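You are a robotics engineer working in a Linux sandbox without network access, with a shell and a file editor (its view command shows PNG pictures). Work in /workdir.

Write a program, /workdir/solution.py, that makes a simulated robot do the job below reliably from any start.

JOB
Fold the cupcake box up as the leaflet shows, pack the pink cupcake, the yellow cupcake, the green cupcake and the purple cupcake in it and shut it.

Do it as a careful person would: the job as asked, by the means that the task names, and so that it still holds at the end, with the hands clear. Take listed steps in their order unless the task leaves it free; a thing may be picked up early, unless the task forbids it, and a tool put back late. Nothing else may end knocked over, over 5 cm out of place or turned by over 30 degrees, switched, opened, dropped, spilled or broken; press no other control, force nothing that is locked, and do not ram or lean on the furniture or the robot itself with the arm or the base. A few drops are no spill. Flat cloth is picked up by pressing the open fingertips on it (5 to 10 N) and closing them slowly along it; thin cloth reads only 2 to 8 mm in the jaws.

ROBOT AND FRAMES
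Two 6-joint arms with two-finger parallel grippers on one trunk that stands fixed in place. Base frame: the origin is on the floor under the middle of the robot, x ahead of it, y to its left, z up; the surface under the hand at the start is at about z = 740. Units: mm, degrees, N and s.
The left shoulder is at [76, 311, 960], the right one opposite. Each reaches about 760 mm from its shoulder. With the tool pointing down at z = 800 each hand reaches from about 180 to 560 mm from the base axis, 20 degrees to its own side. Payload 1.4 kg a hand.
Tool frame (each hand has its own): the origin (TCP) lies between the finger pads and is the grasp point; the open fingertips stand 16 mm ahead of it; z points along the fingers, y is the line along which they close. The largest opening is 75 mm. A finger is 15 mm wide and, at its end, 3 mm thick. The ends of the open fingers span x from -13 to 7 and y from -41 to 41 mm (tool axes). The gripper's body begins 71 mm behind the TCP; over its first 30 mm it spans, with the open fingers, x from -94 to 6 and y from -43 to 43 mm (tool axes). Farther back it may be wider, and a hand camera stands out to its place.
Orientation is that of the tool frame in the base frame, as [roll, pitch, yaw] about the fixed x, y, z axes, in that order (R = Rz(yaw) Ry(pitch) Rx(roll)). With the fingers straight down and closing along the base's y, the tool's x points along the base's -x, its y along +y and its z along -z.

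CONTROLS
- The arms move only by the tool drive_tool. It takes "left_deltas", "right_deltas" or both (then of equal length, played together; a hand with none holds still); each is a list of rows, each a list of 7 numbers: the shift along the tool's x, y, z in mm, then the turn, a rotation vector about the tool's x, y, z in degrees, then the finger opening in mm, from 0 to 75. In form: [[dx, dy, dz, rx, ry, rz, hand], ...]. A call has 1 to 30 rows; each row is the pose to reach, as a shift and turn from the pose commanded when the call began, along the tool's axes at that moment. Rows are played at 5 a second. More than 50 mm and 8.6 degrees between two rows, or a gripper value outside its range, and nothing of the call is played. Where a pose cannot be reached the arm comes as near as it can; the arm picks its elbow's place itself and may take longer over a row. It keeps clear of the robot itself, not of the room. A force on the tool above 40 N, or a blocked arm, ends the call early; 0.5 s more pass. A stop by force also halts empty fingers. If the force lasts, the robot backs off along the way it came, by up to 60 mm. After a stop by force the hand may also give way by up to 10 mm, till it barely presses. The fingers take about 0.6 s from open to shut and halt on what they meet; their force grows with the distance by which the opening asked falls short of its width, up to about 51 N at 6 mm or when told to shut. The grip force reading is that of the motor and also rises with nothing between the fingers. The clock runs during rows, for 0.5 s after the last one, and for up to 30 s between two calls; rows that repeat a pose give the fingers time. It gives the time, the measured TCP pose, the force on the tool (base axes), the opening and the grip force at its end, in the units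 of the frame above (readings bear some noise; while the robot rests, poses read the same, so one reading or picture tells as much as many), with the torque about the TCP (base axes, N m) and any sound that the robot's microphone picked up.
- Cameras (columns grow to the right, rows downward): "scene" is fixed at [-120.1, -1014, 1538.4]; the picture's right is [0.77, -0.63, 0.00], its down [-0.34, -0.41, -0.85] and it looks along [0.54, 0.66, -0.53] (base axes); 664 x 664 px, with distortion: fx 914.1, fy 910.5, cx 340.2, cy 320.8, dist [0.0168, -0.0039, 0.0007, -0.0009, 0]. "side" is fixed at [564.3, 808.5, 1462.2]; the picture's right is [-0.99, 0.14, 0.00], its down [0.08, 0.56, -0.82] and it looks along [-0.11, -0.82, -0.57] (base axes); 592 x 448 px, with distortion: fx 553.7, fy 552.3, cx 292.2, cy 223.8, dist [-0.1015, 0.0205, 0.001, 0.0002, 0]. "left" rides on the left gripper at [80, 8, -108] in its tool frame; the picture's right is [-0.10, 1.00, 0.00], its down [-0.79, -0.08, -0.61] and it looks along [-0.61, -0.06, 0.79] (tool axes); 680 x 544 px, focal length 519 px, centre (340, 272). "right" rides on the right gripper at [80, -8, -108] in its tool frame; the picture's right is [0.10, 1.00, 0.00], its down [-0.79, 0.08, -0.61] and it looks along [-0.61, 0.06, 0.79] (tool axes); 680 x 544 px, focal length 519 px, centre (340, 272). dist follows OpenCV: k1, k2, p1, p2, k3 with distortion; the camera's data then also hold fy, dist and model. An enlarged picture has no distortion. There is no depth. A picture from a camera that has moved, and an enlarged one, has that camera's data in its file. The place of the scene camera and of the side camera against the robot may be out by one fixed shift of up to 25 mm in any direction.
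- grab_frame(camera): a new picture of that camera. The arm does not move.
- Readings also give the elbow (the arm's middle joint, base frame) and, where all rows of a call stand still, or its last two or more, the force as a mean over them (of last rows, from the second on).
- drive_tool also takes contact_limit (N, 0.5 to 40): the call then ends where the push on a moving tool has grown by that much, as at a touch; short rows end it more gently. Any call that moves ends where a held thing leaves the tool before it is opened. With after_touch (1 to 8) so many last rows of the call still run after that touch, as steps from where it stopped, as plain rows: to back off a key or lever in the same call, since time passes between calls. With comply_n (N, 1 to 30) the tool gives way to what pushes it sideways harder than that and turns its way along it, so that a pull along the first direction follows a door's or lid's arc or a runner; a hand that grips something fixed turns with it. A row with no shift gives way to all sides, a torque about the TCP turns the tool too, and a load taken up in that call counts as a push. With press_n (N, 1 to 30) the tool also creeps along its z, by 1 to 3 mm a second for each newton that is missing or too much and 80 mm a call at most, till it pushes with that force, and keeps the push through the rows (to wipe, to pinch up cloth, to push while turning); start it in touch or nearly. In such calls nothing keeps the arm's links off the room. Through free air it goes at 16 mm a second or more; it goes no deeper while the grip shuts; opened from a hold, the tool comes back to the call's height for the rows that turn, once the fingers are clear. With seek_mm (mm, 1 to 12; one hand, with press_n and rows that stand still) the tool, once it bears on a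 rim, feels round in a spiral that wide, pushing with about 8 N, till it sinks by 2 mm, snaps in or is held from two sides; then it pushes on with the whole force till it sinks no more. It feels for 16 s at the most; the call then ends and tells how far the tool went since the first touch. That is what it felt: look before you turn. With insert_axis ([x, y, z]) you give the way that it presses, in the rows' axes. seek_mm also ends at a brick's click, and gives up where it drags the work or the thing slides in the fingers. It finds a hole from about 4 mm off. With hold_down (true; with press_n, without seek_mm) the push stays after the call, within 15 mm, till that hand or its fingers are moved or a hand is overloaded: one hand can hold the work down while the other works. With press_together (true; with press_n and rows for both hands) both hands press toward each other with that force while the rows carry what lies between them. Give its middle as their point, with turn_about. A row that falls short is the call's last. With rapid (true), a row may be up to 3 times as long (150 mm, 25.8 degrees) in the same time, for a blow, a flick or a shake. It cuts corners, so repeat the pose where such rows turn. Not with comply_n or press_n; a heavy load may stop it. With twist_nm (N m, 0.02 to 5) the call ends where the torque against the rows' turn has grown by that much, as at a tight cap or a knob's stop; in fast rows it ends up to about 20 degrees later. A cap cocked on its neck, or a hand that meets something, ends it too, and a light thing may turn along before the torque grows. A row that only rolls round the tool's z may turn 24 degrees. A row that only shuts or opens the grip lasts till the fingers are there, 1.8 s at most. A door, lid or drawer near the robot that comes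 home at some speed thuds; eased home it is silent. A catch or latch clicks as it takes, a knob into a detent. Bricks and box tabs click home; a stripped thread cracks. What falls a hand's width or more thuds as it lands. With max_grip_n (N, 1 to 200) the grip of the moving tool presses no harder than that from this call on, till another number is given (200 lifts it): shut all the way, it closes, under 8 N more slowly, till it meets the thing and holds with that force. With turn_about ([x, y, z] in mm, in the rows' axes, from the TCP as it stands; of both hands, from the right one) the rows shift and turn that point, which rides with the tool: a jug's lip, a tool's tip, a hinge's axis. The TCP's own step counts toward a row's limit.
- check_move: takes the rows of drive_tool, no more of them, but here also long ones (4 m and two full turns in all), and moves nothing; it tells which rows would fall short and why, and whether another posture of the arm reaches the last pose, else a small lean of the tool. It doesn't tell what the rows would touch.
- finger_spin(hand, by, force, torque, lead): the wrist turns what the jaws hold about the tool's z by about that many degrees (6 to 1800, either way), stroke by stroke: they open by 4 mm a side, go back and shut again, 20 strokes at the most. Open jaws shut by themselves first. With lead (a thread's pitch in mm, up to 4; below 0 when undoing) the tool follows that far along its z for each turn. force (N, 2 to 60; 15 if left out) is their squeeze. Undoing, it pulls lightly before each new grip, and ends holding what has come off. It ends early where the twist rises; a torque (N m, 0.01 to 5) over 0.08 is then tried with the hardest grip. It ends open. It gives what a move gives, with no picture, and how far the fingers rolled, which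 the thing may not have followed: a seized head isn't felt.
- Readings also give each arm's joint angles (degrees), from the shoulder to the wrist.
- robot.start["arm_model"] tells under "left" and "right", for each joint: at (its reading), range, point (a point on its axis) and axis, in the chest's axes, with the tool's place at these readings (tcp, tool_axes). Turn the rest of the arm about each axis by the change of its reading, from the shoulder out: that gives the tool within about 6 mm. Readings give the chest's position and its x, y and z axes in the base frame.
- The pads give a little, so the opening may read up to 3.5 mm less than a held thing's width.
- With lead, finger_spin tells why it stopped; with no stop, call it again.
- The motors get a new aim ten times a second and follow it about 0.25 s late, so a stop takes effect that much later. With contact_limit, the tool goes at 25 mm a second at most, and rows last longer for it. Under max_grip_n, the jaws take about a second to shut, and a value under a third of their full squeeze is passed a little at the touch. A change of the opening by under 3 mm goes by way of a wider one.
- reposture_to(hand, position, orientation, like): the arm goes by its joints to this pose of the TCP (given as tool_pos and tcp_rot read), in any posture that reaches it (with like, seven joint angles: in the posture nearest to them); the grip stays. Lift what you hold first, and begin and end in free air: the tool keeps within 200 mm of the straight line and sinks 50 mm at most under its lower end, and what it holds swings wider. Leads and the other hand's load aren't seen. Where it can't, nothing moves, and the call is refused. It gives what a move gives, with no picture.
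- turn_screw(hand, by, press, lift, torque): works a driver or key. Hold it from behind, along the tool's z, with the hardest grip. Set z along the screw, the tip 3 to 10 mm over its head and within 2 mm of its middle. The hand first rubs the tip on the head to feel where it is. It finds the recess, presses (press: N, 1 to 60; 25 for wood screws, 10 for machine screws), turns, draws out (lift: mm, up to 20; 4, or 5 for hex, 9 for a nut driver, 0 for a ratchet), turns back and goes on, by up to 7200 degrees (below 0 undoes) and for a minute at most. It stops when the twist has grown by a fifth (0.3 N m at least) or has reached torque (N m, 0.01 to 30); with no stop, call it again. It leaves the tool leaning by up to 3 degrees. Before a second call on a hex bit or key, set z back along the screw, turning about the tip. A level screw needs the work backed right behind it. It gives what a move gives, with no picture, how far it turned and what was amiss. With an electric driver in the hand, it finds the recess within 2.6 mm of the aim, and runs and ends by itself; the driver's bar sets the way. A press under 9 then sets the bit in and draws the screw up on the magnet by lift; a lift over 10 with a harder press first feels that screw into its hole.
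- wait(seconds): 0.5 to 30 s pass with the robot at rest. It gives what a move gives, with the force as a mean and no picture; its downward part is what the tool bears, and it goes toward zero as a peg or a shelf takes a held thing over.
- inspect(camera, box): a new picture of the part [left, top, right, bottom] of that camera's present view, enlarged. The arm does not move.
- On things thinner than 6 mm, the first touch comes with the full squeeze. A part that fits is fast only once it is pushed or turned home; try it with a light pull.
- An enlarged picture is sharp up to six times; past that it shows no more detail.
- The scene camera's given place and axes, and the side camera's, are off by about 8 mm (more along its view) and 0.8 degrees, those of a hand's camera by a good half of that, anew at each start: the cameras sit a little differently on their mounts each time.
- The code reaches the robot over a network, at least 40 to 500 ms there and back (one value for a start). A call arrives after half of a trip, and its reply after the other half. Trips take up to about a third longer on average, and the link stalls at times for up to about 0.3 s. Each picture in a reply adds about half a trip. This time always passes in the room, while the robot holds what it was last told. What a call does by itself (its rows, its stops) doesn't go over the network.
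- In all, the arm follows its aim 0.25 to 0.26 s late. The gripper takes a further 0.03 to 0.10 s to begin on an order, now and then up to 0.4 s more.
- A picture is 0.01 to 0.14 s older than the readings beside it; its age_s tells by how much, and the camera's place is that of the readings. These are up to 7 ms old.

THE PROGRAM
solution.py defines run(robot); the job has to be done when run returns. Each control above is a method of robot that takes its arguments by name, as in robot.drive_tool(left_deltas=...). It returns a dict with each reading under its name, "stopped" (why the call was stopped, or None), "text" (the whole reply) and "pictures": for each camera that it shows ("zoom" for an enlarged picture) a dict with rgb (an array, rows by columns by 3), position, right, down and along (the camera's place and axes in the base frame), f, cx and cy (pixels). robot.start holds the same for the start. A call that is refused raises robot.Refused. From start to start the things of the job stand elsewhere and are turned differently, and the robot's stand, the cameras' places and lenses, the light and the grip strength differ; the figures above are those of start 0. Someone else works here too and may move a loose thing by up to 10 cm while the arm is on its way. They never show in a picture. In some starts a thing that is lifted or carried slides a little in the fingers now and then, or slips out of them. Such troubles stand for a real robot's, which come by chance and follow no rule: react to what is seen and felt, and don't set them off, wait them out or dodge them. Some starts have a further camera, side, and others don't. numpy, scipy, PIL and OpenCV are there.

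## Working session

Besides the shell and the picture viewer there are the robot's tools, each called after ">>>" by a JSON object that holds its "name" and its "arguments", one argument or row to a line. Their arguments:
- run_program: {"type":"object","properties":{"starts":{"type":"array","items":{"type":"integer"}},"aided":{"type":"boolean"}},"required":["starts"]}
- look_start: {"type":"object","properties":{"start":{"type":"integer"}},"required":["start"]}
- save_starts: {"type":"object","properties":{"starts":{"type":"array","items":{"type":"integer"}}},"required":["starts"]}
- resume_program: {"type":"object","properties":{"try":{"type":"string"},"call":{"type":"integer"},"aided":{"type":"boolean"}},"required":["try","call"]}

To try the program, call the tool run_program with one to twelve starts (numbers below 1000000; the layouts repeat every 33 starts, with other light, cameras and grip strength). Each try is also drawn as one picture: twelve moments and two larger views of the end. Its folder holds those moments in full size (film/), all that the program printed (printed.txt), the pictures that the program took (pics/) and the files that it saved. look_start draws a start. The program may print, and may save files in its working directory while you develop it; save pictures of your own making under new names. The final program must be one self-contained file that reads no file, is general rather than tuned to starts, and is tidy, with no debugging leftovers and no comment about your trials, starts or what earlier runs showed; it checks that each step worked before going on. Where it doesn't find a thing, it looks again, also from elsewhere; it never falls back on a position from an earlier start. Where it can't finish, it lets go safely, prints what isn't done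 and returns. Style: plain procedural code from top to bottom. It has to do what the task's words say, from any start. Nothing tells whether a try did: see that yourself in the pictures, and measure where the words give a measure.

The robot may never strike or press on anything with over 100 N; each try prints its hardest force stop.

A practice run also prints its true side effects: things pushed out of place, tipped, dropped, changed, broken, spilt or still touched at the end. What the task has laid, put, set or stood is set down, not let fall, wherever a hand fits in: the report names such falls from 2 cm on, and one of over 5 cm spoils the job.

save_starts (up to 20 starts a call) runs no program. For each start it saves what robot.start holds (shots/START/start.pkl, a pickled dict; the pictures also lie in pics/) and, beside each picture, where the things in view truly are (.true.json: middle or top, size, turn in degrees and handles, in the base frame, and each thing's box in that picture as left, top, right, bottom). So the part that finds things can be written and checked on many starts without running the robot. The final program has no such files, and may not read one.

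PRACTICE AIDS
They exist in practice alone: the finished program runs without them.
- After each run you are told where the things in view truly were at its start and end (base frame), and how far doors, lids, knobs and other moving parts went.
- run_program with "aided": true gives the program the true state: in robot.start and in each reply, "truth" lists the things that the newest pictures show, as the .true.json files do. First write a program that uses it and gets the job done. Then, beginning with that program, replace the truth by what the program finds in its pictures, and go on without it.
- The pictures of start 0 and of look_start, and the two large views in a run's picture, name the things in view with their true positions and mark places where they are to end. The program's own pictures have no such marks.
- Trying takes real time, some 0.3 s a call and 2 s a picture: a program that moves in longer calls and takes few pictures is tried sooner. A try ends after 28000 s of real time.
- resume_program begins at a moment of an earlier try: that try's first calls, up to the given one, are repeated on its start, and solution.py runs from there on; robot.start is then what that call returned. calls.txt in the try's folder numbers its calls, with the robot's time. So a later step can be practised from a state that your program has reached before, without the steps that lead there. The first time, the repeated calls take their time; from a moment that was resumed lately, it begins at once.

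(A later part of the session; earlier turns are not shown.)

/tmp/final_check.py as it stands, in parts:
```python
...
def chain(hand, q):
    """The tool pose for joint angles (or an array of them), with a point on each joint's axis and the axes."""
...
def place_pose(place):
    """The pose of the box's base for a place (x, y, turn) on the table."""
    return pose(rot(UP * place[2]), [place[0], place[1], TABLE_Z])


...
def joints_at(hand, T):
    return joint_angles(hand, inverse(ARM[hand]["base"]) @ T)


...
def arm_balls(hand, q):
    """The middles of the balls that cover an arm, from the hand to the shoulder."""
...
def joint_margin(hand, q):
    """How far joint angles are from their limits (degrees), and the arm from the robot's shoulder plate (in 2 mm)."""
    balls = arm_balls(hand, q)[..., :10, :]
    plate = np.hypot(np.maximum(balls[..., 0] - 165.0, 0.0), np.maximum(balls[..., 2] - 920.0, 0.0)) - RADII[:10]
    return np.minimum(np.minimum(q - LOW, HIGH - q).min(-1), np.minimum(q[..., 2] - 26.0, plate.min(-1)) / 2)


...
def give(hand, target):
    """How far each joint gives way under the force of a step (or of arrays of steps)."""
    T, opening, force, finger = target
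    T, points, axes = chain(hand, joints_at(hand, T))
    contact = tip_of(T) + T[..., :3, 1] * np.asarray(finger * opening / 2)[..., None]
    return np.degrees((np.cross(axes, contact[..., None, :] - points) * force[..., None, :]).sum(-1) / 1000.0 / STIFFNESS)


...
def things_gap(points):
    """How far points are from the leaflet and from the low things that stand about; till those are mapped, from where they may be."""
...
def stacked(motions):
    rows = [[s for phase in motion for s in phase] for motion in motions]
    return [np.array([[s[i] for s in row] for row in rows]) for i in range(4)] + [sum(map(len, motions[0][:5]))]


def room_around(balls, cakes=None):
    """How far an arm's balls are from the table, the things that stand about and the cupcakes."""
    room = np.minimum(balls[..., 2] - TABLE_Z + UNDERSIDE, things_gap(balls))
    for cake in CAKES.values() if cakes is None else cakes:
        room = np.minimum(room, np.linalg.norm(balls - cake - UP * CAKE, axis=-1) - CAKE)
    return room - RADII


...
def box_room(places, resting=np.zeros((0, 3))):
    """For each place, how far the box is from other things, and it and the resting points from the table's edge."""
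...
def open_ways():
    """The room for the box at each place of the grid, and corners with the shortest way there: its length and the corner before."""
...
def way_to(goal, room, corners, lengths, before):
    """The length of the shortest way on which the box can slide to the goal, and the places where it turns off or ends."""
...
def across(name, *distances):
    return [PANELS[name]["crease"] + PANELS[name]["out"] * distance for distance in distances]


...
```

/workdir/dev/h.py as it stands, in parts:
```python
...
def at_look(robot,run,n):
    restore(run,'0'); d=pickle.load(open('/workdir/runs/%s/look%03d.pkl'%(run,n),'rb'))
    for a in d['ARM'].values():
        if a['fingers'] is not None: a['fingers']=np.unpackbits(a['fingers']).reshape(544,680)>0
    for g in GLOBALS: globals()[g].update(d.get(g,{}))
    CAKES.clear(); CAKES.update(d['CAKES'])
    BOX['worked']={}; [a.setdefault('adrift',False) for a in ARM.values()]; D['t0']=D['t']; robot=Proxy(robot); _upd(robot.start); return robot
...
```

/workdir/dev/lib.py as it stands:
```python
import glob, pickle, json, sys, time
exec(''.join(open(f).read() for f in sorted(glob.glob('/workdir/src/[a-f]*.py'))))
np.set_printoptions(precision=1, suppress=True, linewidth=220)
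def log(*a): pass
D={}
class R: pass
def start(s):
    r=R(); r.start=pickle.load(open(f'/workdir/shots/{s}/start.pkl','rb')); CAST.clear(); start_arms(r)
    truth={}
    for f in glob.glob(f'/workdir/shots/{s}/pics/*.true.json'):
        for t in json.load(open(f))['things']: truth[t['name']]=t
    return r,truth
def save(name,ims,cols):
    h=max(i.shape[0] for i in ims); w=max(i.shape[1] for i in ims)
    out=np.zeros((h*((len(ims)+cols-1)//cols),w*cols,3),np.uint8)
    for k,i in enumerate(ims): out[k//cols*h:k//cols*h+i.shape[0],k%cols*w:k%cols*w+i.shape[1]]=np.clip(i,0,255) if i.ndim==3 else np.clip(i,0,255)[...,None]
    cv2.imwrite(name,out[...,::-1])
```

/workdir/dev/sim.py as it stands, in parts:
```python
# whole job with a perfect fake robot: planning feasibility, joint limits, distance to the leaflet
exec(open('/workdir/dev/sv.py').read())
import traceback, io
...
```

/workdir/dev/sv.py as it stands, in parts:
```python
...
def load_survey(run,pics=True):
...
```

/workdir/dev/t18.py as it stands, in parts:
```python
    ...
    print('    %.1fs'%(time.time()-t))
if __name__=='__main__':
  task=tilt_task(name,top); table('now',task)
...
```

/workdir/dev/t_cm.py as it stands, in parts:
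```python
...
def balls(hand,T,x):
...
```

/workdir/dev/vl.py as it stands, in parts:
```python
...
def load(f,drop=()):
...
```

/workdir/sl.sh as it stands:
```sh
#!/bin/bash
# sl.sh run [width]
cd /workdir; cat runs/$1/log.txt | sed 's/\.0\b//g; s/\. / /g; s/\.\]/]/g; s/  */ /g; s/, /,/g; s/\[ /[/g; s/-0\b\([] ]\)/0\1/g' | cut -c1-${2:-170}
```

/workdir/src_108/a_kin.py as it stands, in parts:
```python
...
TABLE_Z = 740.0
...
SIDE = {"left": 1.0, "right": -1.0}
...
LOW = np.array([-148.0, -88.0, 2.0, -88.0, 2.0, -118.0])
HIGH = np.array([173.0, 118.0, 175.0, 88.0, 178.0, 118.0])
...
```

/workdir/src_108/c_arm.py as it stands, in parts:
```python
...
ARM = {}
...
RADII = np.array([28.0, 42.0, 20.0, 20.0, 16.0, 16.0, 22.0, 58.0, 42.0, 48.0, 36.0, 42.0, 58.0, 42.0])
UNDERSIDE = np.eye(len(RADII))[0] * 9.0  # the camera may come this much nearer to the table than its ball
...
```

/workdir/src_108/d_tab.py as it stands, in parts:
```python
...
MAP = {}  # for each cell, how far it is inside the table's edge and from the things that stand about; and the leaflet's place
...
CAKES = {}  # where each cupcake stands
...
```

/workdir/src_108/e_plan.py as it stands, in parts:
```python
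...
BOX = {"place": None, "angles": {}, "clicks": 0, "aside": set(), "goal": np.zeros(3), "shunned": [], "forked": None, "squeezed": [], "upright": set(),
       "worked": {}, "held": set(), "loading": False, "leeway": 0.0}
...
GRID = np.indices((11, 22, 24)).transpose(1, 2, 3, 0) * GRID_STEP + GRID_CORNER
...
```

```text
truly, at the end (base frame, mm): cupcake box middle [461.0, -2.0, 741.0], turned 152.0 degrees; pink cupcake middle [473.0, -47.0, 764.0], turned 14.0 degrees; yellow cupcake middle [420.0, -16.0, 764.0], turned -148.0 degrees; green cupcake middle [505.0, 7.0, 764.0], turned -129.0 degrees; purple cupcake middle [449.0, 37.0, 764.0], turned -100.0 degrees; leaflet middle [458.0, -518.0, 873.0], turned -142.0 degrees; cupcake box left back ear middle [466.0, -93.0, 767.0], turned to 89.5 degrees (shut 90.0, open 0.0); cupcake box back wall middle [423.0, -75.0, 768.0], turned to 87.8 degrees (shut 90.0, open 0.0); cupcake box right back ear middle [383.0, -49.0, 767.0], turned to 89.5 degrees (shut 90.0, open 0.0); cupcake box wall top middle [498.0, 67.0, 794.0], turned to 91.2 degrees (shut 90.0, open 0.0); cupcake box right side middle [394.0, 34.0, 768.0], turned to 91.1 degrees (shut 90.0, open 0.0); cupcake box right lid wing middle [397.0, 27.0, 771.0], turned to 94.4 degrees (shut 90.0, open 0.0); cupcake box lid middle [458.0, -8.0, 791.0], turned to 94.7 degrees (shut 90.0, open 0.0); cupcake box front wall middle [500.0, 70.0, 768.0], turned to 89.5 degrees (shut 90.0, open 0.0); cupcake box left lid wing middle [521.0, -39.0, 771.0], turned to 95.5 degrees (shut 90.0, open 0.0); cupcake box inner wall middle [497.0, 64.0, 768.0], turned to 88.1 degrees (shut 90.0, open 0.0)
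truly, parts that move: cupcake box right side turns from 90 (shut) to 0 (open) degrees: -0 at the start, -0.1 to 150.3 on the way, 91.1 at the end; cupcake box right front ear turns from 90 (shut) to 0 (open) degrees: -0 at the start, -35.5 to 153.4 on the way, 89.6 at the end; cupcake box front wall turns from 90 (shut) to 0 (open) degrees: -0 at the start, -4.4 to 90.5 on the way, 89.5 at the end; cupcake box right back ear turns from 90 (shut) to 0 (open) degrees: 0 at the start, -35.9 to 150.1 on the way, 89.5 at the end; cupcake box back wall turns from 90 (shut) to 0 (open) degrees: -0 at the start, -3.1 to 90.5 on the way, 87.8 at the end; cupcake box wall top turns from 90 (shut) to 0 (open) degrees: -0 at the start, -0.1 to 97.9 on the way, 91.2 at the end; cupcake box left side turns from 90 (shut) to 0 (open) degrees: -0 at the start, -0 to 148.4 on the way, 91.3 at the end; cupcake box inner wall turns from 90 (shut) to 0 (open) degrees: -0 at the start, -0.1 to 102.5 on the way, 88.1 at the end

start 74: the program ran to its end; ended at 758 s after 318 calls; force stops 0; side effects: none; picture: runs/109_start74/film.png
truly, at the start (base frame, mm): cupcake box middle [433.0, -192.0, 741.0], turned -142.0 degrees; pink cupcake middle [421.0, 324.0, 761.0], turned -59.0 degrees; cupcake box inside top [434.0, -193.0, 743.0], turned -142.0 degrees; yellow cupcake middle [562.0, 154.0, 761.0], turned -77.0 degrees; green cupcake middle [618.0, 295.0, 761.0], turned 119.0 degrees; purple cupcake middle [464.0, 68.0, 761.0], turned 22.0 degrees; cupcake box inner wall middle [330.0, -60.0, 741.0], turned to -0.0 degrees (shut 90.0, open 0.0); cupcake box wall top middle [348.0, -83.0, 741.0], turned to -0.0 degrees (shut 90.0, open 0.0); cupcake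 box right front ear middle [286.0, -170.0, 741.0], turned to -0.0 degrees (shut 90.0, open 0.0); cupcake box front wall middle [367.0, -107.0, 741.0], turned to -0.0 degrees (shut 90.0, open 0.0); cupcake box left front ear middle [448.0, -44.0, 741.0], turned to -0.0 degrees (shut 90.0, open 0.0); cupcake box right side middle [352.0, -255.0, 741.0], turned to -0.0 degrees (shut 90.0, open 0.0); cupcake box left side middle [515.0, -129.0, 741.0], turned to -0.0 degrees (shut 90.0, open 0.0); cupcake box right back ear middle [418.0, -340.0, 741.0], turned to 0.0 degrees (shut 90.0, open 0.0); cupcake box back wall middle [500.0, -278.0, 741.0], turned to -0.0 degrees (shut 90.0, open 0.0); cupcake box left back ear middle [580.0, -214.0, 741.0], turned to 0.0 degrees (shut 90.0, open 0.0)
truly, at the end (base frame, mm): cupcake box middle [324.0, -31.0, 741.0], turned -136.0 degrees; pink cupcake middle [421.0, 324.0, 761.0], turned -59.0 degrees; cupcake box inside top [325.0, -32.0, 743.0], turned -136.0 degrees; yellow cupcake middle [556.0, 247.0, 761.0], turned -7.0 degrees; green cupcake middle [555.0, 327.0, 761.0], turned 139.0 degrees; purple cupcake middle [619.0, 388.0, 761.0], turned 22.0 degrees; cupcake box right back ear middle [331.0, -172.0, 763.0], turned to -0.9 degrees (shut 90.0, open 0.0); cupcake box left front ear middle [322.0, 116.0, 753.0], turned to 0.5 degrees (shut 90.0, open 0.0); cupcake box right lid wing middle [405.0, -250.0, 747.0], turned to 1.2 degrees (shut 90.0, open 0.0); cupcake box inner wall middle [208.0, 91.0, 742.0], turned to 0.2 degrees (shut 90.0, open 0.0); cupcake box wall top middle [229.0, 69.0, 742.0], turned to 0.1 degrees (shut 90.0, open 0.0); cupcake box front wall middle [249.0, 48.0, 742.0], turned to 0.5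 degrees (shut 90.0, open 0.0); cupcake box lid middle [470.0, -184.0, 747.0], turned to -1.4 degrees (shut 90.0, open 0.0); cupcake box right side middle [257.0, -94.0, 763.0], turned to 53.8 degrees (shut 90.0, open 0.0); cupcake box back wall middle [399.0, -109.0, 743.0], turned to 3.1 degrees (shut 90.0, open 0.0); cupcake box lid flap middle [537.0, -255.0, 750.0], turned to 0.4 degrees (shut 90.0, open 0.0)
truly, parts that move: cupcake box inner wall turns from 90 (shut) to 0 (open) degrees: -0 at the start, -0 to 0.3 on the way, 0.2 at the end; cupcake box wall top turns from 90 (shut) to 0 (open) degrees: -0 at the start, -0.1 to 0.2 on the way, 0.1 at the end; cupcake box right front ear turns from 90 (shut) to 0 (open) degrees: -0 at the start, -0 to 0.3 on the way, 0.3 at the end; cupcake box front wall turns from 90 (shut) to 0 (open) degrees: -0 at the start, -0.6 to 1.8 on the way, 0.5 at the end; cupcake box left front ear turns from 90 (shut) to 0 (open) degrees: -0 at the start, -0 to 0.5 on the way, 0.5 at the end; cupcake box right side turns from 90 (shut) to 0 (open) degrees: -0 at the start, -0.1 to 97.2 on the way, 53.8 at the end; cupcake box left side turns from 90 (shut) to 0 (open) degrees: -0 at the start, -0.1 to 47.2 on the way, 24.2 at the end; cupcake box right back ear turns from 90 (shut) to 0 (open) degrees: 0 at the start, -1.4 to 0.6 on the way, -0.9 at the end
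Trying again: the box is not to be seen
```

```bash
cd /workdir; cat /tmp/bg.txt; for s in 30 31 32 56 61 79 85 80 71 74; do echo "# $s: $(grep -E 'FAILED|Traceback' runs/109_start$s/log.txt | head -2 | tr '\n' ' ') $(grep MARK runs/109_start$s/log.txt | tail -1 | cut -c1-30) trouble: $(grep -c TROUBLE runs/109_start$s/log.txt)"; done; echo; ./sl.sh 109_start74 200 | tail -42
```

```text
# 30:  MARK 7 call 939 t2388 {'drive_ trouble: 0
# 31:  MARK 7 call 1057 t2760 {'drive trouble: 2
# 32:  MARK 7 call 863 t2128 {'drive_ trouble: 0
# 56: FAILED pack the cupcakes it did not work in 10 tries  MARK end call 917 t2156 {'driv trouble: 11
# 61:  MARK 7 call 919 t2170 {'drive_ trouble: 0
# 79:  MARK 7 call 1085 t2527 {'drive trouble: 8
# 85: FAILED fold the sides up it did not work in 22 tries  MARK end call 513 t1175 {'driv trouble: 13
# 80:  MARK 7 call 1025 t2643 {'drive trouble: 0
# 71:  MARK 7 call 957 t2326 {'drive_ trouble: 0
# 74: FAILED fold the sides up the box is not to be seen  MARK end call 318 t746 {'drive trouble: 1

== tilt_task ('left side',55) t523
 place [470 -290 -157] -> [[360,-40,210]] 
 way right [8] margin 16
near t542 r [103 -34 33] e [1 1 2] F [0 0 0] w40 
take t544 r [79 -36 41] e [-4 -1 6] F [-1 0 -2] w2 
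work t548 r [80 -297 40] e [-7 1 6] F [-1 -1 -2] w2 
left t549 r [114 -269 71] e [2 -2 0] F [1 0 1] w40 
 fit q0.68 [] moved 11
look n14 c237 t560 box(369,-34,-149) L=-3 rfe=3 
 carried 1 [370 -35 -150] for [360 -40 -150]
 way right [8,36] margin 12
hold t574 l [-108 -2 2] e [-2 -2 -2] F [3 1 -17] w0 
near t583 r [103 -40 32] e [0 0 1] F [0 1 -1] w40 
take t585 r [83 -41 40] e [1 -1 6] F [-3 -1 -4] w2 
work t588 r [16 -39 155] e [9 1 -5] F [-8 0 0] w2 l [-108 -2 2] e [-2 -2 -2] F [0 5 -18] w0 
left t599 r [112 -12 69] e [2 -1 -2] F [0 0 2] w40 
 fit q0.67 [] moved 9
look n15 c256 t611 box(376,-29,-150) ls=26 lfe=3 
== fold_task ('left side',104) t611
 place [376 -30 -151] -> [[320,-40,225]] 
 way right [15] margin 16
near t631 r [104 35 32] e [0 0 1] F [0 1 -1] w39 
take t633 r [75 34 42] e [-7 -1 7] F [-1 0 0] w2 
work t635 r [112 34 41] e [-11 -4 6] F [0 1 -2] w2 
left t636 r [150 59 77] e [2 -3 0] F [1 0 1] w40 
 fit q0.64 [] moved 15
 fit q0.66 ['right front ear'] moved 1
 fit q0.65 ['right front ear'] moved 1
 fit q0.67 ['right front ear'] moved 1
 fit q0.65 ['right front ear'] moved 1
 fit q0.67 ['right front ear'] moved 1
TROUBLE the box is not to be seen
state t643 l [-148 -283 309] e [0 0 1] F [0 -1 -1] w75 r [169 199 291] e [-1 -1 -2] F [-1 1 1] w75 
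 fit q0.65 ['right front ear'] moved 1
 fit q0.66 ['right front ear'] moved 1
 fit q0.62 ['right front ear','right wing'] moved 0
 fit q0.67 ['right front ear'] moved 2
 fit q0.64 [] moved 2
 fit q0.67 ['right front ear','right wing'] moved 1
FAILED fold the sides up the box is not to be seen
end t746 l [-147 -276 260] e [-1 0 0] F [0 1 0] w75 r [178 193 292] e [1 0 -1] F [0 1 1] w75 
MARK end call 318 t746 {'drive_tool': (179,302),'grab_frame': (88,71),'inspect': (48,59),'wait': (3,6)} cpu 203 rss 362cat: /tmp/bg.txt: No such file or directory
```

View /workdir/runs/109_start74/film.png

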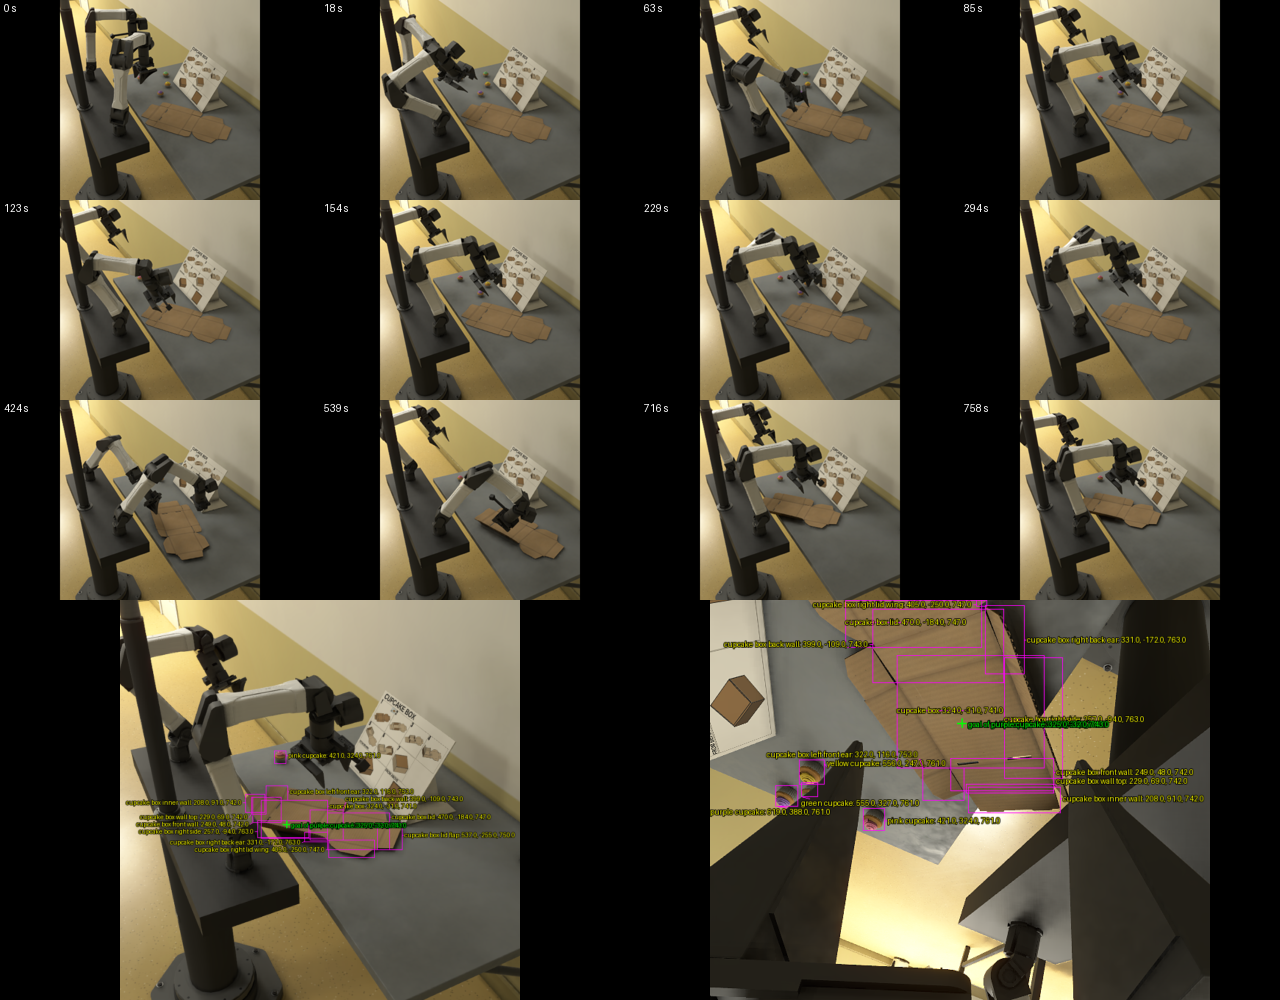

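```bash
cd /workdir && ls /tmp | head; ps aux | grep -c sim.py; echo; ./sl.sh 109_start56 170 | grep -E "aside|transfer|miss|spotted|TROUB" | head -32; echo; ./sl.sh 109_start85 170 | grep -E "^==|place|TROUB|carried|look" | head -60 | cut -c1-120
```

```text
a.py
a.txt
b.txt
bash_jobs.1000
bash_tool_38f1e5b3-b565-4f26-b58a-98fb31f8edf3
bg.sh
final_check.py
log.txt
m.png
map.png
1

aside pink [601.9 94.8 740 ] [580 280 740]
 transfer pink [601.9 94.8 740 ] [580 280 740] left (35,4,10) margin 12
 miss [-2 -1.7 0 ]
 set,miss [-1.5 -1.4 0 ]
aside pink [580 280 740] None
aside yellow [515.1 76.4 740 ] [520 220 740]
 transfer yellow [515.1 76.4 740 ] [520 220 740] left (12,-1,10) margin 12
 miss [-3.9 -1.1 0 ]
 set,miss [-2.8 -3 0 ]
aside yellow [520 220 740] None
aside green [382.2 4.1 740 ] [600 200 740]
 transfer green [382.2 4.1 740 ] [600 200 740] left (24,2,10) margin 12
 miss [-3.6 -0.6 0 ]
 set,miss [-0.4 -1 0 ]
aside green [600 200 740] None
aside purple [695.1 -127 740 ] [460 160 740]
 transfer purple [695.1 -127 740 ] [460 160 740] right (50,13,15) margin 11
 miss None
 spotted [746 -54.8 740 ]
 transfer purple [746 -54.8 740 ] [460 160 740] left (0,-3,10) margin -6
TROUBLE the purple cupcake is out of reach
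aside purple [746 -54.8 740 ] [540 140 740]
 transfer purple [746 -54.8 740 ] [540 140 740] left (0,-3,10) margin -6
TROUBLE the purple cupcake is out of reach
aside purple [746 -54.8 740 ] [540 140 740]
 transfer purple [746 -54.8 740 ] [540 140 740] left (0,-3,10) margin -6
TROUBLE the purple cupcake is out of reach
TROUBLE stays purple
 transfer pink [580 280 740] [467.9 -91.8 743 ] left (35,4,10) margin 2
 miss [-0.4 -1 0 ]
 set,miss [0.3 -0.1 0 ]
 transfer yellow [520 220 740] [413.2 -74.5 743 ] left (24,2,10) margin 8

look n3 c59 t127 
look n5 c80 t174 
look n7 c99 t218 
look n9 c119 t264 
== lever_task ('right side',55) t264
 place [374 -119 -167] -> [[440,0,150]] 
look n10 c137 t321 box(428,-1,-207) 
 carried 2 [429 -2 -207] for [440 0 -210]
look n11 c153 t366 rs=16 
== fold_task ('right side',104) t366
 place [431 -3 -208] -> [[480,-40,135]] 
look n12 c172 t418 box(463,-29,-222) 
 carried 2 [464 -29 -223] for [480 -40 -225]
look n13 c186 t453 box(473,-32,-223) rs=58 
== tilt_task ('left side',55) t453
 place [474 -32 -223] -> [[360,0,195]] 
look n14 c198 t481 box(370,3,-165) B=3 
 carried 1 [371 3 -165] for [360 0 -165]
look n15 c217 t533 box(378,2,-165) ls=12 
== fold_task ('left side',104) t533
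 place [378 3 -165] -> [[480,40,75]] 
look n16 c227 t558 box(450,29,-248) 
 carried 1 [450 30 -248] for [449 29 -249]
look n17 c239 t584 box(479,30,-284) 
 carried 1 [480 31 -285] for [480 40 -285]
look n18 c255 t627 box(483,62,-281) ls=8 
== tilt_task ('left side',55) t627
 place [484 63 -282] -> [[480,40,105],[360,0,195]] 
look n19 c265 t651 box(486,35,-255) 
 carried 1 [486 36 -255] for [480 40 -255]
look n20 c278 t682 box(414,5,-191) 
 carried 1 [415 6 -191] for [398 11 -192]
look n21 c288 t702 box(371,3,-165) 
 carried 1 [371 4 -165] for [360 0 -165]
look n22 c307 t755 box(375,2,-165) ls=19 
== fold_task ('left side',104) t755
 place [375 3 -165] -> [[480,40,90],[480,40,75]] 
look n23 c317 t778 box(456,19,-237) 
 carried 1 [456 19 -238] for [449 29 -239]
look n24 c329 t804 box(481,29,-269) 
 carried 1 [481 30 -270] for [480 40 -270]
look n25 c339 t824 box(479,28,-284) 
 carried 1 [480 28 -284] for [480 40 -285]
look n26 c355 t867 box(489,49,-283) ls=56 
== squeeze_task ('left side',155) t867
 place [490 50 -283] -> [[480,-40,120],[320,-160,165]] 
look n27 c367 t895 box(486,-44,-240) 
 carried 1 [486 -45 -240] for [480 -40 -240]
look n28 c379 t921 box(320,-153,-195) 
 carried 1 [321 -153 -195] for [320 -160 -195]
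look n29 c390 t955 box(312,-152,-194) ls=81 
== squeeze_task ('right side',155) t955
 place [313 -152 -194] -> [[400,-40,165]] 
look n30 c402 t988 box(399,-40,-195) L=-3 
 carried 1 [400 -41 -195] for [400 -40 -195]
look n31 c413 t1024 box(402,-42,-195) rs=81 
== squeeze_task ('right side',172) t1024
 place [403 -43 -196] -> [[400,-120,165]] 
look n32 c425 t1047 box(403,-119,-194) 
 carried 1 [403 -119 -195] for [400 -120 -195]
```

```bash
cd /workdir && ./sl.sh 109_start79 170 | grep -E "^==|place|TROUB|carried|ODD" | head -64 | cut -c1-130; echo; ./sl.sh 109_start31 190 | grep -B9 -A3 TROUB | cut -c1-190; for s in 30 31 32 56 61 79 85 80 71 74; do echo "$s $(grep -c 'fit q' runs/109_start$s/log.txt) $(grep -o 'fit q0.[0-9]*' runs/109_start$s/log.txt | sort | head -4 | tr '\n' ' ')"; done
```

```text
== lever_task ('right side',55) t219
 place [327 -144 160] -> [[440,0,135]] 
 carried 2 [432 -9 138] for [440 0 135]
== fold_task ('right side',104) t318
 place [435 -10 138] -> [[440,0,135]] 
 carried 1 [442 2 138] for [440 0 138]
== tilt_task ('left side',55) t377
 place [452 -6 138] -> [[360,0,165]] 
 carried 1 [365 -3 165] for [360 0 165]
== fold_task ('left side',104) t456
 place [371 -4 165] -> [[320,-360,210],[320,-440,225]] 
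 carried 1 [336 -262 163] for [320 -360 165]
 carried 1 [327 -319 163] for [320 -360 163]
 carried 1 [324 -349 163] for [320 -360 163]
 carried 1 [322 -429 164] for [320 -440 163]
 place [322 -429 164] -> [[320,-440,225]] 
TROUBLE the box cannot be moved that way
== fold_task ('left side',104) t557
 place [322 -430 164] -> [[320,-440,225]] 
TROUBLE the box cannot be moved that way
== fold_task ('left side',104) t570
 place [322 -429 164] -> [[320,-440,225]] 
TROUBLE the box cannot be moved that way
== fold_task ('left side',104) t584
 place [322 -429 164] -> [[320,-40,225]] leeway 24
 carried 1 [326 -96 165] for [320 -40 164]
 carried 1 [321 -51 165] for [320 -40 165]
 place [321 -51 165] -> [[320,-40,225]] leeway 24
TROUBLE the box cannot be moved that way
== fold_task ('left side',104) t649
 place [321 -52 165] -> [[320,-40,225]] leeway 24
TROUBLE the box cannot be moved that way
== fold_task ('left side',104) t672
 place [321 -52 165] -> [[320,-40,225]] leeway 24
TROUBLE the box cannot be moved that way
== fold_task ('left side',104) t684
 place [321 -51 165] -> [[320,-40,225]] leeway 24
TROUBLE the box cannot be moved that way
 ODD ["right hand out of reach,approached as far as the arm can: row 7 (row 7: the arm would meet the robot's body; short by 17 mm
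== fold_task ('left side',104) t697
 place [321 -51 165] -> [[320,-120,225]] leeway 45
 carried 1 [322 -116 165] for [320 -120 165]
 place [322 -116 165] -> [[320,-120,225]] leeway 45
TROUBLE the box cannot be moved that way
== fold_task ('left side',104) t724
 place [322 -116 165] -> [[480,40,120],[480,40,90]] leeway 45
 carried 1 [426 -7 163] for [480 40 165]
 carried 1 [485 34 120] for [480 40 120]
 carried 1 [481 30 90] for [480 40 90]
== squeeze_task ('right side',155) t858
 place [483 49 90] -> [[480,160,105]] 
 carried 1 [485 145 104] for [480 160 105]
== squeeze_task ('right side',172) t918
 place [486 142 104] -> [] 
== squeeze_task ('left side',155) t957
 place [487 129 102] -> [[400,-40,150],[320,-200,180]] 
 carried 1 [404 -38 150] for [400 -40 150]
 carried 1 [315 -194 179] for [320 -200 180]
== squeeze_task ('left side',172) t1042
 place [311 -194 180] -> [[400,-480,240]] leeway 45
 carried 1 [394 -479 238] for [400 -480 240]
== ear_task ('right back ear',155) t1119
 place [389 -486 239] -> [[400,-400,195]] 
 carried 1 [398 -402 195] for [400 -400 195]

 way right [33] margin 16
near t233 r [0 28 5] e [0 -2 1] F [1 0 -8] w0 
work t237 r [-53 133 5] e [-1 3 1] F [0 2 -6] w0 
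left t239 r [-53 132 66] e [-1 2 -3] F [-1 0 0] w0 
look n9 c112 t246 box(399,-157,160) 
 carried 1 [399 -158 161] for [400 -160 163]
 way right [0,52] margin 0
hold t259 l [106 -4 7] e [0 -4 -1] F [-5 3 -16] w0 
 ODD ['stopped in row 23 (right hand): the arm was blocked (hand on something outside); the commanded pose is now the measured one']
TROUBLE an arm was held up: stopped in row 23 (right hand): the arm was blocked (hand on something outside); the commanded pose is now the measured one
state t274 l [103 1 11] e [0 0 0] F [-1 1 -1] w0 r [-137 -1 7] e [0 0 0] F [1 0 0] w0 
anchor t286 l [238 -365 324] e [0 0 0] F [0 1 -1] w75 
anchor t295 r [86 199 324] e [0 0 1] F [1 0 -1] w75 
--
hold t326 r [2 198 3] e [2 -2 -1] F [-1 0 -7] w0 
near t332 l [50 -113 7] e [0 -3 0] F [0 0 -7] w0 
work t336 l [7 -30 8] e [-5 3 2] F [-2 2 -4] w0 r [-57 279 5] e [-1 6 1] F [-2 1 -2] w0 
left t338 l [13 -36 65] e [1 -2 -6] F [3 0 0] w0 
look n11 c153 t349 box(401,-240,164) 
 carried 2 [402 -240 165] for [400 -240 165]
 way right [0,52] margin 7
hold t363 l [105 -1 7] e [-1 -1 -1] F [-7 3 -16] w0 
 ODD ['stopped in row 23 (right hand): the arm was blocked (hand on something outside); the commanded pose is now the measured one']
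TROUBLE an arm was held up: stopped in row 23 (right hand): the arm was blocked (hand on something outside); the commanded pose is now the measured one
state t377 l [102 5 13] e [0 0 0] F [-1 1 0] w0 r [-139 -1 7] e [0 0 0] F [0 0 1] w0 
anchor t389 l [230 -455 284] e [1 0 1] F [1 0 -1] w75 
anchor t398 r [104 131 318] e [0 0 0] F [1 -1 -1] w75 
30 0 
31 5 fit q0.73 fit q0.74 fit q0.75 fit q0.75 
32 0 
56 4 fit q0.82 fit q0.82 fit q0.82 fit q0.82 
61 1 fit q0.83 
79 8 fit q0.76 fit q0.76 fit q0.77 fit q0.78 
85 4 fit q0.74 fit q0.82 fit q0.84 fit q0.84 
80 4 fit q0.73 fit q0.73 fit q0.73 fit q0.73 
71 1 fit q0.89 
74 14 fit q0.62 fit q0.64 fit q0.64 fit q0.65 
```

```bash
cd /workdir && export OMP_NUM_THREADS=1 OPENBLAS_NUM_THREADS=1; ls /tmp/maps.pkl; cat > dev/dg.py <<'E'
exec(open('/workdir/dev/sv.py').read())
def log(*a): pass
def parts(hand,stack,B):
    T, force = B @ stack[0], stack[2] @ B[:3, :3].T
    q = joints_at(hand, T); bend=give(hand,(T,stack[1],force,stack[3]))
    lead = np.linalg.norm((chain(hand, q + bend)[0] - chain(hand, q)[0])[..., :3, 3], axis=-1).max(-1)
    q2=np.concatenate([q,q+bend-ARM[hand]['offsets']],1); balls=arm_balls(hand,q); strain=np.abs(bend).max((-1,-2))
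    lim=np.minimum(q2-LOW,HIGH-q2).min(1)
    P={'j%d'%i:lim[:,i] for i in range(6)}; P['jm']=joint_margin(hand,q2).min(-1); P['table']=(balls[...,2]-TABLE_Z+UNDERSIDE-RADII).min((1,2)); P['things']=(things_gap(balls)-RADII).min((1,2)); P['room']=room_around(balls).min((1,2)); P['strain']=4*(15-strain); P['lead']=(116-lead)/2
    return P,strain
def state(run,n):
    load_survey(run,False); d=pickle.load(open('/workdir/runs/%s/look%03d.pkl'%(run,n),'rb')); BOX.update(d['BOX']); CAKES.update(d['CAKES']); BOX['leeway']=0; BOX['shunned']=[]
if __name__=='__main__':
  for run,n,make,args,rest in (('109_start85',33,squeeze_task,('left side',172.0),across('left side',-45,0)),('109_start79',16,fold_task,('left side',104.0),across('left side',-10,10))):
    state(run,n); print(run,BOX['place'],{k:round(v) for k,v in BOX['angles'].items()},MAP['leaflet'])
    task=make(*args); st=stacked(task[0]); print('motions',len(task[0]))
    for lee in (0,24,45):
        BOX['leeway']=lee; ways=open_ways(); places=GRID[box_room(GRID,np.array(rest))>0]; out=[]
        for p in places:
            L=way_to(p,*ways)[0]
            if not np.isfinite(L): continue
            for h in SIDE:
                P,strain=parts(h,st,place_pose(p)); A=np.array(list(P.values())); m=A.min(0)-.1*strain; i=m.argmax()
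                free=np.delete(A,[8,9],0).min(0)-.1*strain; k=free.argmax()
                out.append((round(m[i],1),round(free[k],1),p.tolist(),h[0],round(L),list(P)[A[:,i].argmin()],round(P['things'][k]),round(strain[i])))
        print('lee',lee,len(out)//2); print(*[' '+str(o).replace('np.float64','') for o in sorted(out,reverse=True)[:6]],sep='\n'); print('  free'); print(*[' '+str(o).replace('np.float64','') for o in sorted(out,key=lambda o:-o[1])[:4]],sep='\n')
E
time python dev/dg.py
```

```text
/tmp/maps.pkl
109_start85 [ 413.  -124.4 -196.1] {'front': 1, 'rim': 1, 'inner': -1, 'back': 2, 'lid': -1, 'flap': 0, 'right side': 89, 'right front ear': -14, 'right back ear': -14, 'right wing': 1, 'left side': 80, 'left front ear': -1, 'left back ear': -1, 'left wing': 2} [ 608. -376.   12.]
motions 2
lee 0 258
 ((-3.1), (-3.1), [360.0, -280.0, 180.0], 'r', 321, 'lead', 65, 14)
 ((-3.8), (-3.8), [360.0, -360.0, 165.0], 'r', 392, 'lead', 69, 14)
 ((-3.9), (-3.9), [360.0, -320.0, 180.0], 'r', 358, 'lead', 86, 15)
 ((-4.3), (-4.3), [480.0, -40.0, 120.0], 'r', 320, 'lead', 10, 13)
 ((-4.5), (-4.5), [400.0, -360.0, 180.0], 'r', 391, 'lead', 57, 13)
 ((-4.7), (-4.7), [480.0, -80.0, 120.0], 'r', 304, 'lead', 6, 13)
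  free
 ((-3.1), (-3.1), [360.0, -280.0, 180.0], 'r', 321, 'lead', 65, 14)
 ((-3.8), (-3.8), [360.0, -360.0, 165.0], 'r', 392, 'lead', 69, 14)
 ((-3.9), (-3.9), [360.0, -320.0, 180.0], 'r', 358, 'lead', 86, 15)
 ((-4.3), (-4.3), [480.0, -40.0, 120.0], 'r', 320, 'lead', 10, 13)
lee 24 321
 ((-2.7), (-2.7), [480.0, -80.0, 105.0], 'r', 344, 'lead', 21, 15)
 ((-3.1), (-3.1), [360.0, -280.0, 180.0], 'r', 321, 'lead', 65, 14)
 ((-3.5), (-3.5), [480.0, -40.0, 90.0], 'r', 555, 'lead', 39, 15)
 ((-3.8), (-3.8), [360.0, -360.0, 165.0], 'r', 392, 'lead', 69, 14)
 ((-3.9), (-3.9), [360.0, -320.0, 180.0], 'r', 358, 'lead', 86, 15)
 ((-4.1), (-4.1), [360.0, -480.0, 225.0], 'r', 554, 'jm', 129, 14)
  free
 ((-2.7), (-2.7), [480.0, -80.0, 105.0], 'r', 344, 'lead', 21, 15)
 ((-3.1), (-3.1), [360.0, -280.0, 180.0], 'r', 321, 'lead', 65, 14)
 ((-3.5), (-3.5), [480.0, -40.0, 90.0], 'r', 555, 'lead', 39, 15)
 ((-3.8), (-3.8), [360.0, -360.0, 165.0], 'r', 392, 'lead', 69, 14)
lee 45 392
 ((-2.7), (-2.7), [480.0, -80.0, 105.0], 'r', 344, 'lead', 21, 15)
 ((-3.1), (-3.1), [360.0, -280.0, 180.0], 'r', 321, 'lead', 65, 14)
 ((-3.5), (-3.5), [480.0, -40.0, 90.0], 'r', 396, 'lead', 39, 15)
 ((-3.8), (-3.8), [360.0, -360.0, 165.0], 'r', 392, 'lead', 69, 14)
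 ((-3.9), (-3.9), [360.0, -320.0, 180.0], 'r', 358, 'lead', 86, 15)
 ((-4.1), (-4.1), [360.0, -480.0, 225.0], 'r', 554, 'jm', 129, 14)
  free
 ((-2.7), (-2.7), [480.0, -80.0, 105.0], 'r', 344, 'lead', 21, 15)
 ((-3.1), (-3.1), [360.0, -280.0, 180.0], 'r', 321, 'lead', 65, 14)
 ((-3.5), (-3.5), [480.0, -40.0, 90.0], 'r', 396, 'lead', 39, 15)
 ((-3.8), (-3.8), [360.0, -360.0, 165.0], 'r', 392, 'lead', 69, 14)
109_start79 [ 327.4 -318.6  163.1] {'front': 3, 'rim': -2, 'inner': -2, 'back': 2, 'lid': -2, 'flap': 0, 'right side': 55, 'right front ear': 1, 'right back ear': 2, 'right wing': 8, 'left side': 14, 'left front ear': 2, 'left back ear': 0, 'left wing': 0} [ 600. -240.  -10.]
motions 8
lee 0 200
 ((2.9), (2.9), [320.0, -440.0, 225.0], 'r', 372, 'j3', 6, 3)
 ((-1.1), (9.4), [320.0, -480.0, 225.0], 'r', 396, 'things', -1, 2)
 ((-6.4), (-6.4), [440.0, -480.0, 195.0], 'l', 523, 'jm', 102, 3)
 ((-6.4), (-6.4), [400.0, -480.0, 195.0], 'l', 351, 'jm', 111, 3)
 ((-6.4), (-6.4), [360.0, -280.0, 195.0], 'l', 258, 'jm', 76, 3)
 ((-6.4), (-6.4), [360.0, -320.0, 195.0], 'l', 251, 'jm', 85, 3)
  free
 ((-1.1), (9.4), [320.0, -480.0, 225.0], 'r', 396, 'things', -1, 2)
 ((2.9), (2.9), [320.0, -440.0, 225.0], 'r', 372, 'j3', 6, 3)
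 ((-6.4), (-6.4), [280.0, -480.0, 180.0], 'l', 326, 'jm', 165, 3)
 ((-6.4), (-6.4), [280.0, -480.0, 195.0], 'l', 344, 'jm', 163, 3)
lee 24 268
 ((21.3), (21.3), [320.0, 0.0, 225.0], 'l', 519, 'jm', 124, 3)
 ((20.9), (20.9), [320.0, -40.0, 225.0], 'l', 485, 'jm', 118, 3)
 ((2.9), (2.9), [320.0, -440.0, 225.0], 'r', 372, 'j3', 6, 3)
 ((-1.1), (9.4), [320.0, -480.0, 225.0], 'r', 396, 'things', -1, 2)
 ((-4.3), (-4.3), [320.0, -400.0, 225.0], 'r', 353, 'j3', 12, 3)
 ((-6.4), (-6.4), [480.0, 80.0, 90.0], 'r', 836, 'jm', 44, 3)
  free
 ((21.3), (21.3), [320.0, 0.0, 225.0], 'l', 519, 'jm', 124, 3)
 ((20.9), (20.9), [320.0, -40.0, 225.0], 'l', 485, 'jm', 118, 3)
 ((-1.1), (9.4), [320.0, -480.0, 225.0], 'r', 396, 'things', -1, 2)
 ((-15.5), (3.1), [480.0, 80.0, 105.0], 'r', 791, 'things', -15, 3)
lee 45 341
 ((21.3), (21.3), [320.0, 0.0, 225.0], 'l', 519, 'jm', 124, 3)
 ((20.9), (20.9), [320.0, -40.0, 225.0], 'l', 485, 'jm', 118, 3)
 ((19.8), (19.8), [320.0, -80.0, 225.0], 'l', 452, 'jm', 90, 3)
 ((19.2), (22.4), [360.0, -480.0, 240.0], 'r', 433, 'things', 20, 3)
 ((17.7), (17.7), [320.0, -120.0, 225.0], 'l', 422, 'jm', 65, 3)
 ((14.4), (14.4), [320.0, -160.0, 225.0], 'l', 394, 'jm', 49, 3)
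  free
 ((19.2), (22.4), [360.0, -480.0, 240.0], 'r', 433, 'things', 20, 3)
 ((-27.2), (21.4), [480.0, 0.0, 105.0], 'r', 753, 'things', -27, 3)
 ((21.3), (21.3), [320.0, 0.0, 225.0], 'l', 519, 'jm', 124, 3)
 ((20.9), (20.9), [320.0, -40.0, 225.0], 'l', 485, 'jm', 118, 3)
real	0m14.585s
user	0m14.217s
sys	0m0.180s
```

```bash
cd /workdir && export OMP_NUM_THREADS=1 OPENBLAS_NUM_THREADS=1; sed -n 60,144p src/a_kin.py; cat dev/vl.py | head -30
```

```text
def wrap(angle):
    return (angle + 180.0) % 360.0 - 180.0


def sin(angle):
    return math.sin(math.radians(angle))


def cos(angle):
    return math.cos(math.radians(angle))


def heading(angle):
    return X * cos(angle) + Y * sin(angle)


def bearing(v):
    return math.degrees(math.atan2(v[1], v[0]))


def tool(tip, along, camera):
    """The tool pose with the fingertips at tip, pointing along, and the camera on the given side."""
    z = unit(along)
    x = unit(np.asarray(camera, float) - z * (z @ camera))
    return pose(np.stack([x, np.cross(z, x), z], 1), np.asarray(tip, float) - 16.0 * z)


def tip_of(T):
    return T[..., :3, 3] + 16.0 * T[..., :3, 2]


# ---------------------------------------------------------------- the arms' geometry

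LOW = np.array([-148.0, -88.0, 2.0, -88.0, 2.0, -118.0])
HIGH = np.array([173.0, 118.0, 175.0, 88.0, 178.0, 118.0])


def shoulder(hand):
    return np.array([60.0, 300.0 * SIDE[hand], 960.0])


def joint_angles(hand, T):
    """Joint angles (elbow up) for a tool pose or an array of them; the elbow is straight where out of reach."""
    s = SIDE[hand]
    x, z = T[..., :3, 0], T[..., :3, 2]
    w = T[..., :3, 3] - 166.2 * z - 44.2 * x - shoulder(hand)
    azimuth = np.arctan2(w[..., 1], w[..., 0])
    radial = np.stack([np.cos(azimuth), np.sin(azimuth), 0 * azimuth], -1)
    pitch = np.arctan2((z * radial).sum(-1), z[..., 2]) % (2 * np.pi)
    r = np.hypot(w[..., 0], w[..., 1]) - 20.0 - 74.0 * np.sin(pitch)
    h = w[..., 2] - 74.0 * np.cos(pitch)
    elbow = np.arccos(np.clip((r * r + h * h - 264.0 ** 2 - 252.2 ** 2) / (2 * 264.0 * 252.2), -1, 1))
    lean = np.arctan2(r, h) - np.arctan2(252.2 * np.sin(elbow), 264.0 + 252.2 * np.cos(elbow))
    elbow = elbow + np.radians(13.75)
    swing = np.arcsin(np.clip((z * np.cross(UP, radial)).sum(-1), -1, 1))
    x0 = np.cos(pitch)[..., None] * radial - np.sin(pitch)[..., None] * UP
    roll = np.arctan2((x * np.cross(z, x0)).sum(-1), (x * x0).sum(-1))
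    return np.degrees(np.stack([-s * azimuth, lean, elbow, pitch - lean - elbow, s * swing + np.pi / 2, -s * roll], -1))


def chain(hand, q):
    """The tool pose for joint angles (or an array of them), with a point on each joint's axis and the axes."""
    s = SIDE[hand]
    q = np.moveaxis(np.radians(q), -1, 0)[..., None]
    radial = X * np.cos(q[0]) - s * Y * np.sin(q[0])
    lateral = Y * np.cos(q[0]) + s * X * np.sin(q[0])

    def leaning(angle):
        return radial * np.sin(angle) + UP * np.cos(angle)

    pitch, swing, roll = q[1] + q[2] + q[3], s * (q[4] - np.pi / 2), -s * q[5]
    root = shoulder(hand) + 20.0 * radial
    elbow = root + 264.0 * leaning(q[1])
    wrist = elbow + 252.2 * leaning(q[1] + q[2] - np.radians(13.75))
    swivel = wrist + 74.0 * leaning(pitch)
    x0 = leaning(pitch + np.pi / 2)
    y0 = lateral * np.cos(swing) - leaning(pitch) * np.sin(swing)
    z = leaning(pitch) * np.cos(swing) + lateral * np.sin(swing)
    x = x0 * np.cos(roll) + y0 * np.sin(roll)
    y = y0 * np.cos(roll) - x0 * np.sin(roll)
    return (pose(np.stack([x, y, z], -1), swivel + 166.2 * z + 44.2 * x),
            np.stack([root - 20.0 * radial, root, elbow, wrist, swivel, swivel], -2),
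            np.stack([0 * z - s * UP, lateral, lateral, lateral, -s * x0, -s * z], -2))
# offline evaluation of the look
exec(open('/workdir/dev/lib.py').read())
NAMES={'front wall':'front','wall top':'rim','inner wall':'inner','back wall':'back','lid':'lid','lid flap':'flap','right lid wing':'right wing','left lid wing':'left wing'}
SHORT={'front':'F','rim':'T','inner':'I','back':'B','lid':'L','flap':'P'}
def short(k): return SHORT.get(k) or ''.join(w[0] for w in k.split())
def load(f,drop=()):
    d=pickle.load(open(f,'rb'))
    for a in d['ARM'].values():
        if a['fingers'] is not None: a['fingers']=np.unpackbits(a['fingers']).reshape(544,680)>0
    for g in ('ARM','CAST','FIXED','BOX','CAKES'): globals()[g].clear(); globals()[g].update(d[g])
    MAP.update(pickle.load(open(f.rsplit('/',1)[0]+'/ck_0.pkl','rb'))['MAP'])
    views=[]; BOX.update(d.get('pre',{}))
    if isinstance(BOX.get('worked'),set): BOX['worked']={k:d['BOX']['angles'][k] for k in BOX['worked']}
    if 'held' not in BOX:
        BOX['held']=set(); old=d['before'][1] if d.get('before') else dict.fromkeys(CREASES,0.0)
        BOX['worked']={k:old[k] for k in CREASES if BOX['angles'][k]!=old[k]}
        if BOX.get('latched'): BOX['held']|={'front','rim','inner','left front ear','right front ear'}
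        for k in BOX['held']: BOX['angles'][k]=90.0
    for c,p,readings in d['pics']:
        if c in drop: continue
        for h in ARM: ARM[h]['reading']=readings[h]
        views.append(view_of({**p,'rgb':cv2.imdecode(p['rgb'],1)[...,::-1]},c))
    TH=d['TH']; b=TH['cupcake box']; yaw=b['yaw']
    y2=bearing(np.subtract(TH['lid']['centre'],b['centre']))-90
    if abs(wrap(y2-yaw))<1.0 and TH['lid']['now']<30: yaw=y2
    B=BOX['W']@place_pose([*b['centre'][:2],yaw])
    return views,np.array([B[0,3],B[1,3],bearing(B[:3,0])]),{NAMES.get(k,k):t['now'] for k,t in TH.items() if 'now' in t and NAMES.get(k,k) in CREASES},b
def draw(name='pics/v.png',size=520):
    views,B,angles,*_=D['fit']; ims=[]
    for v in views:
```

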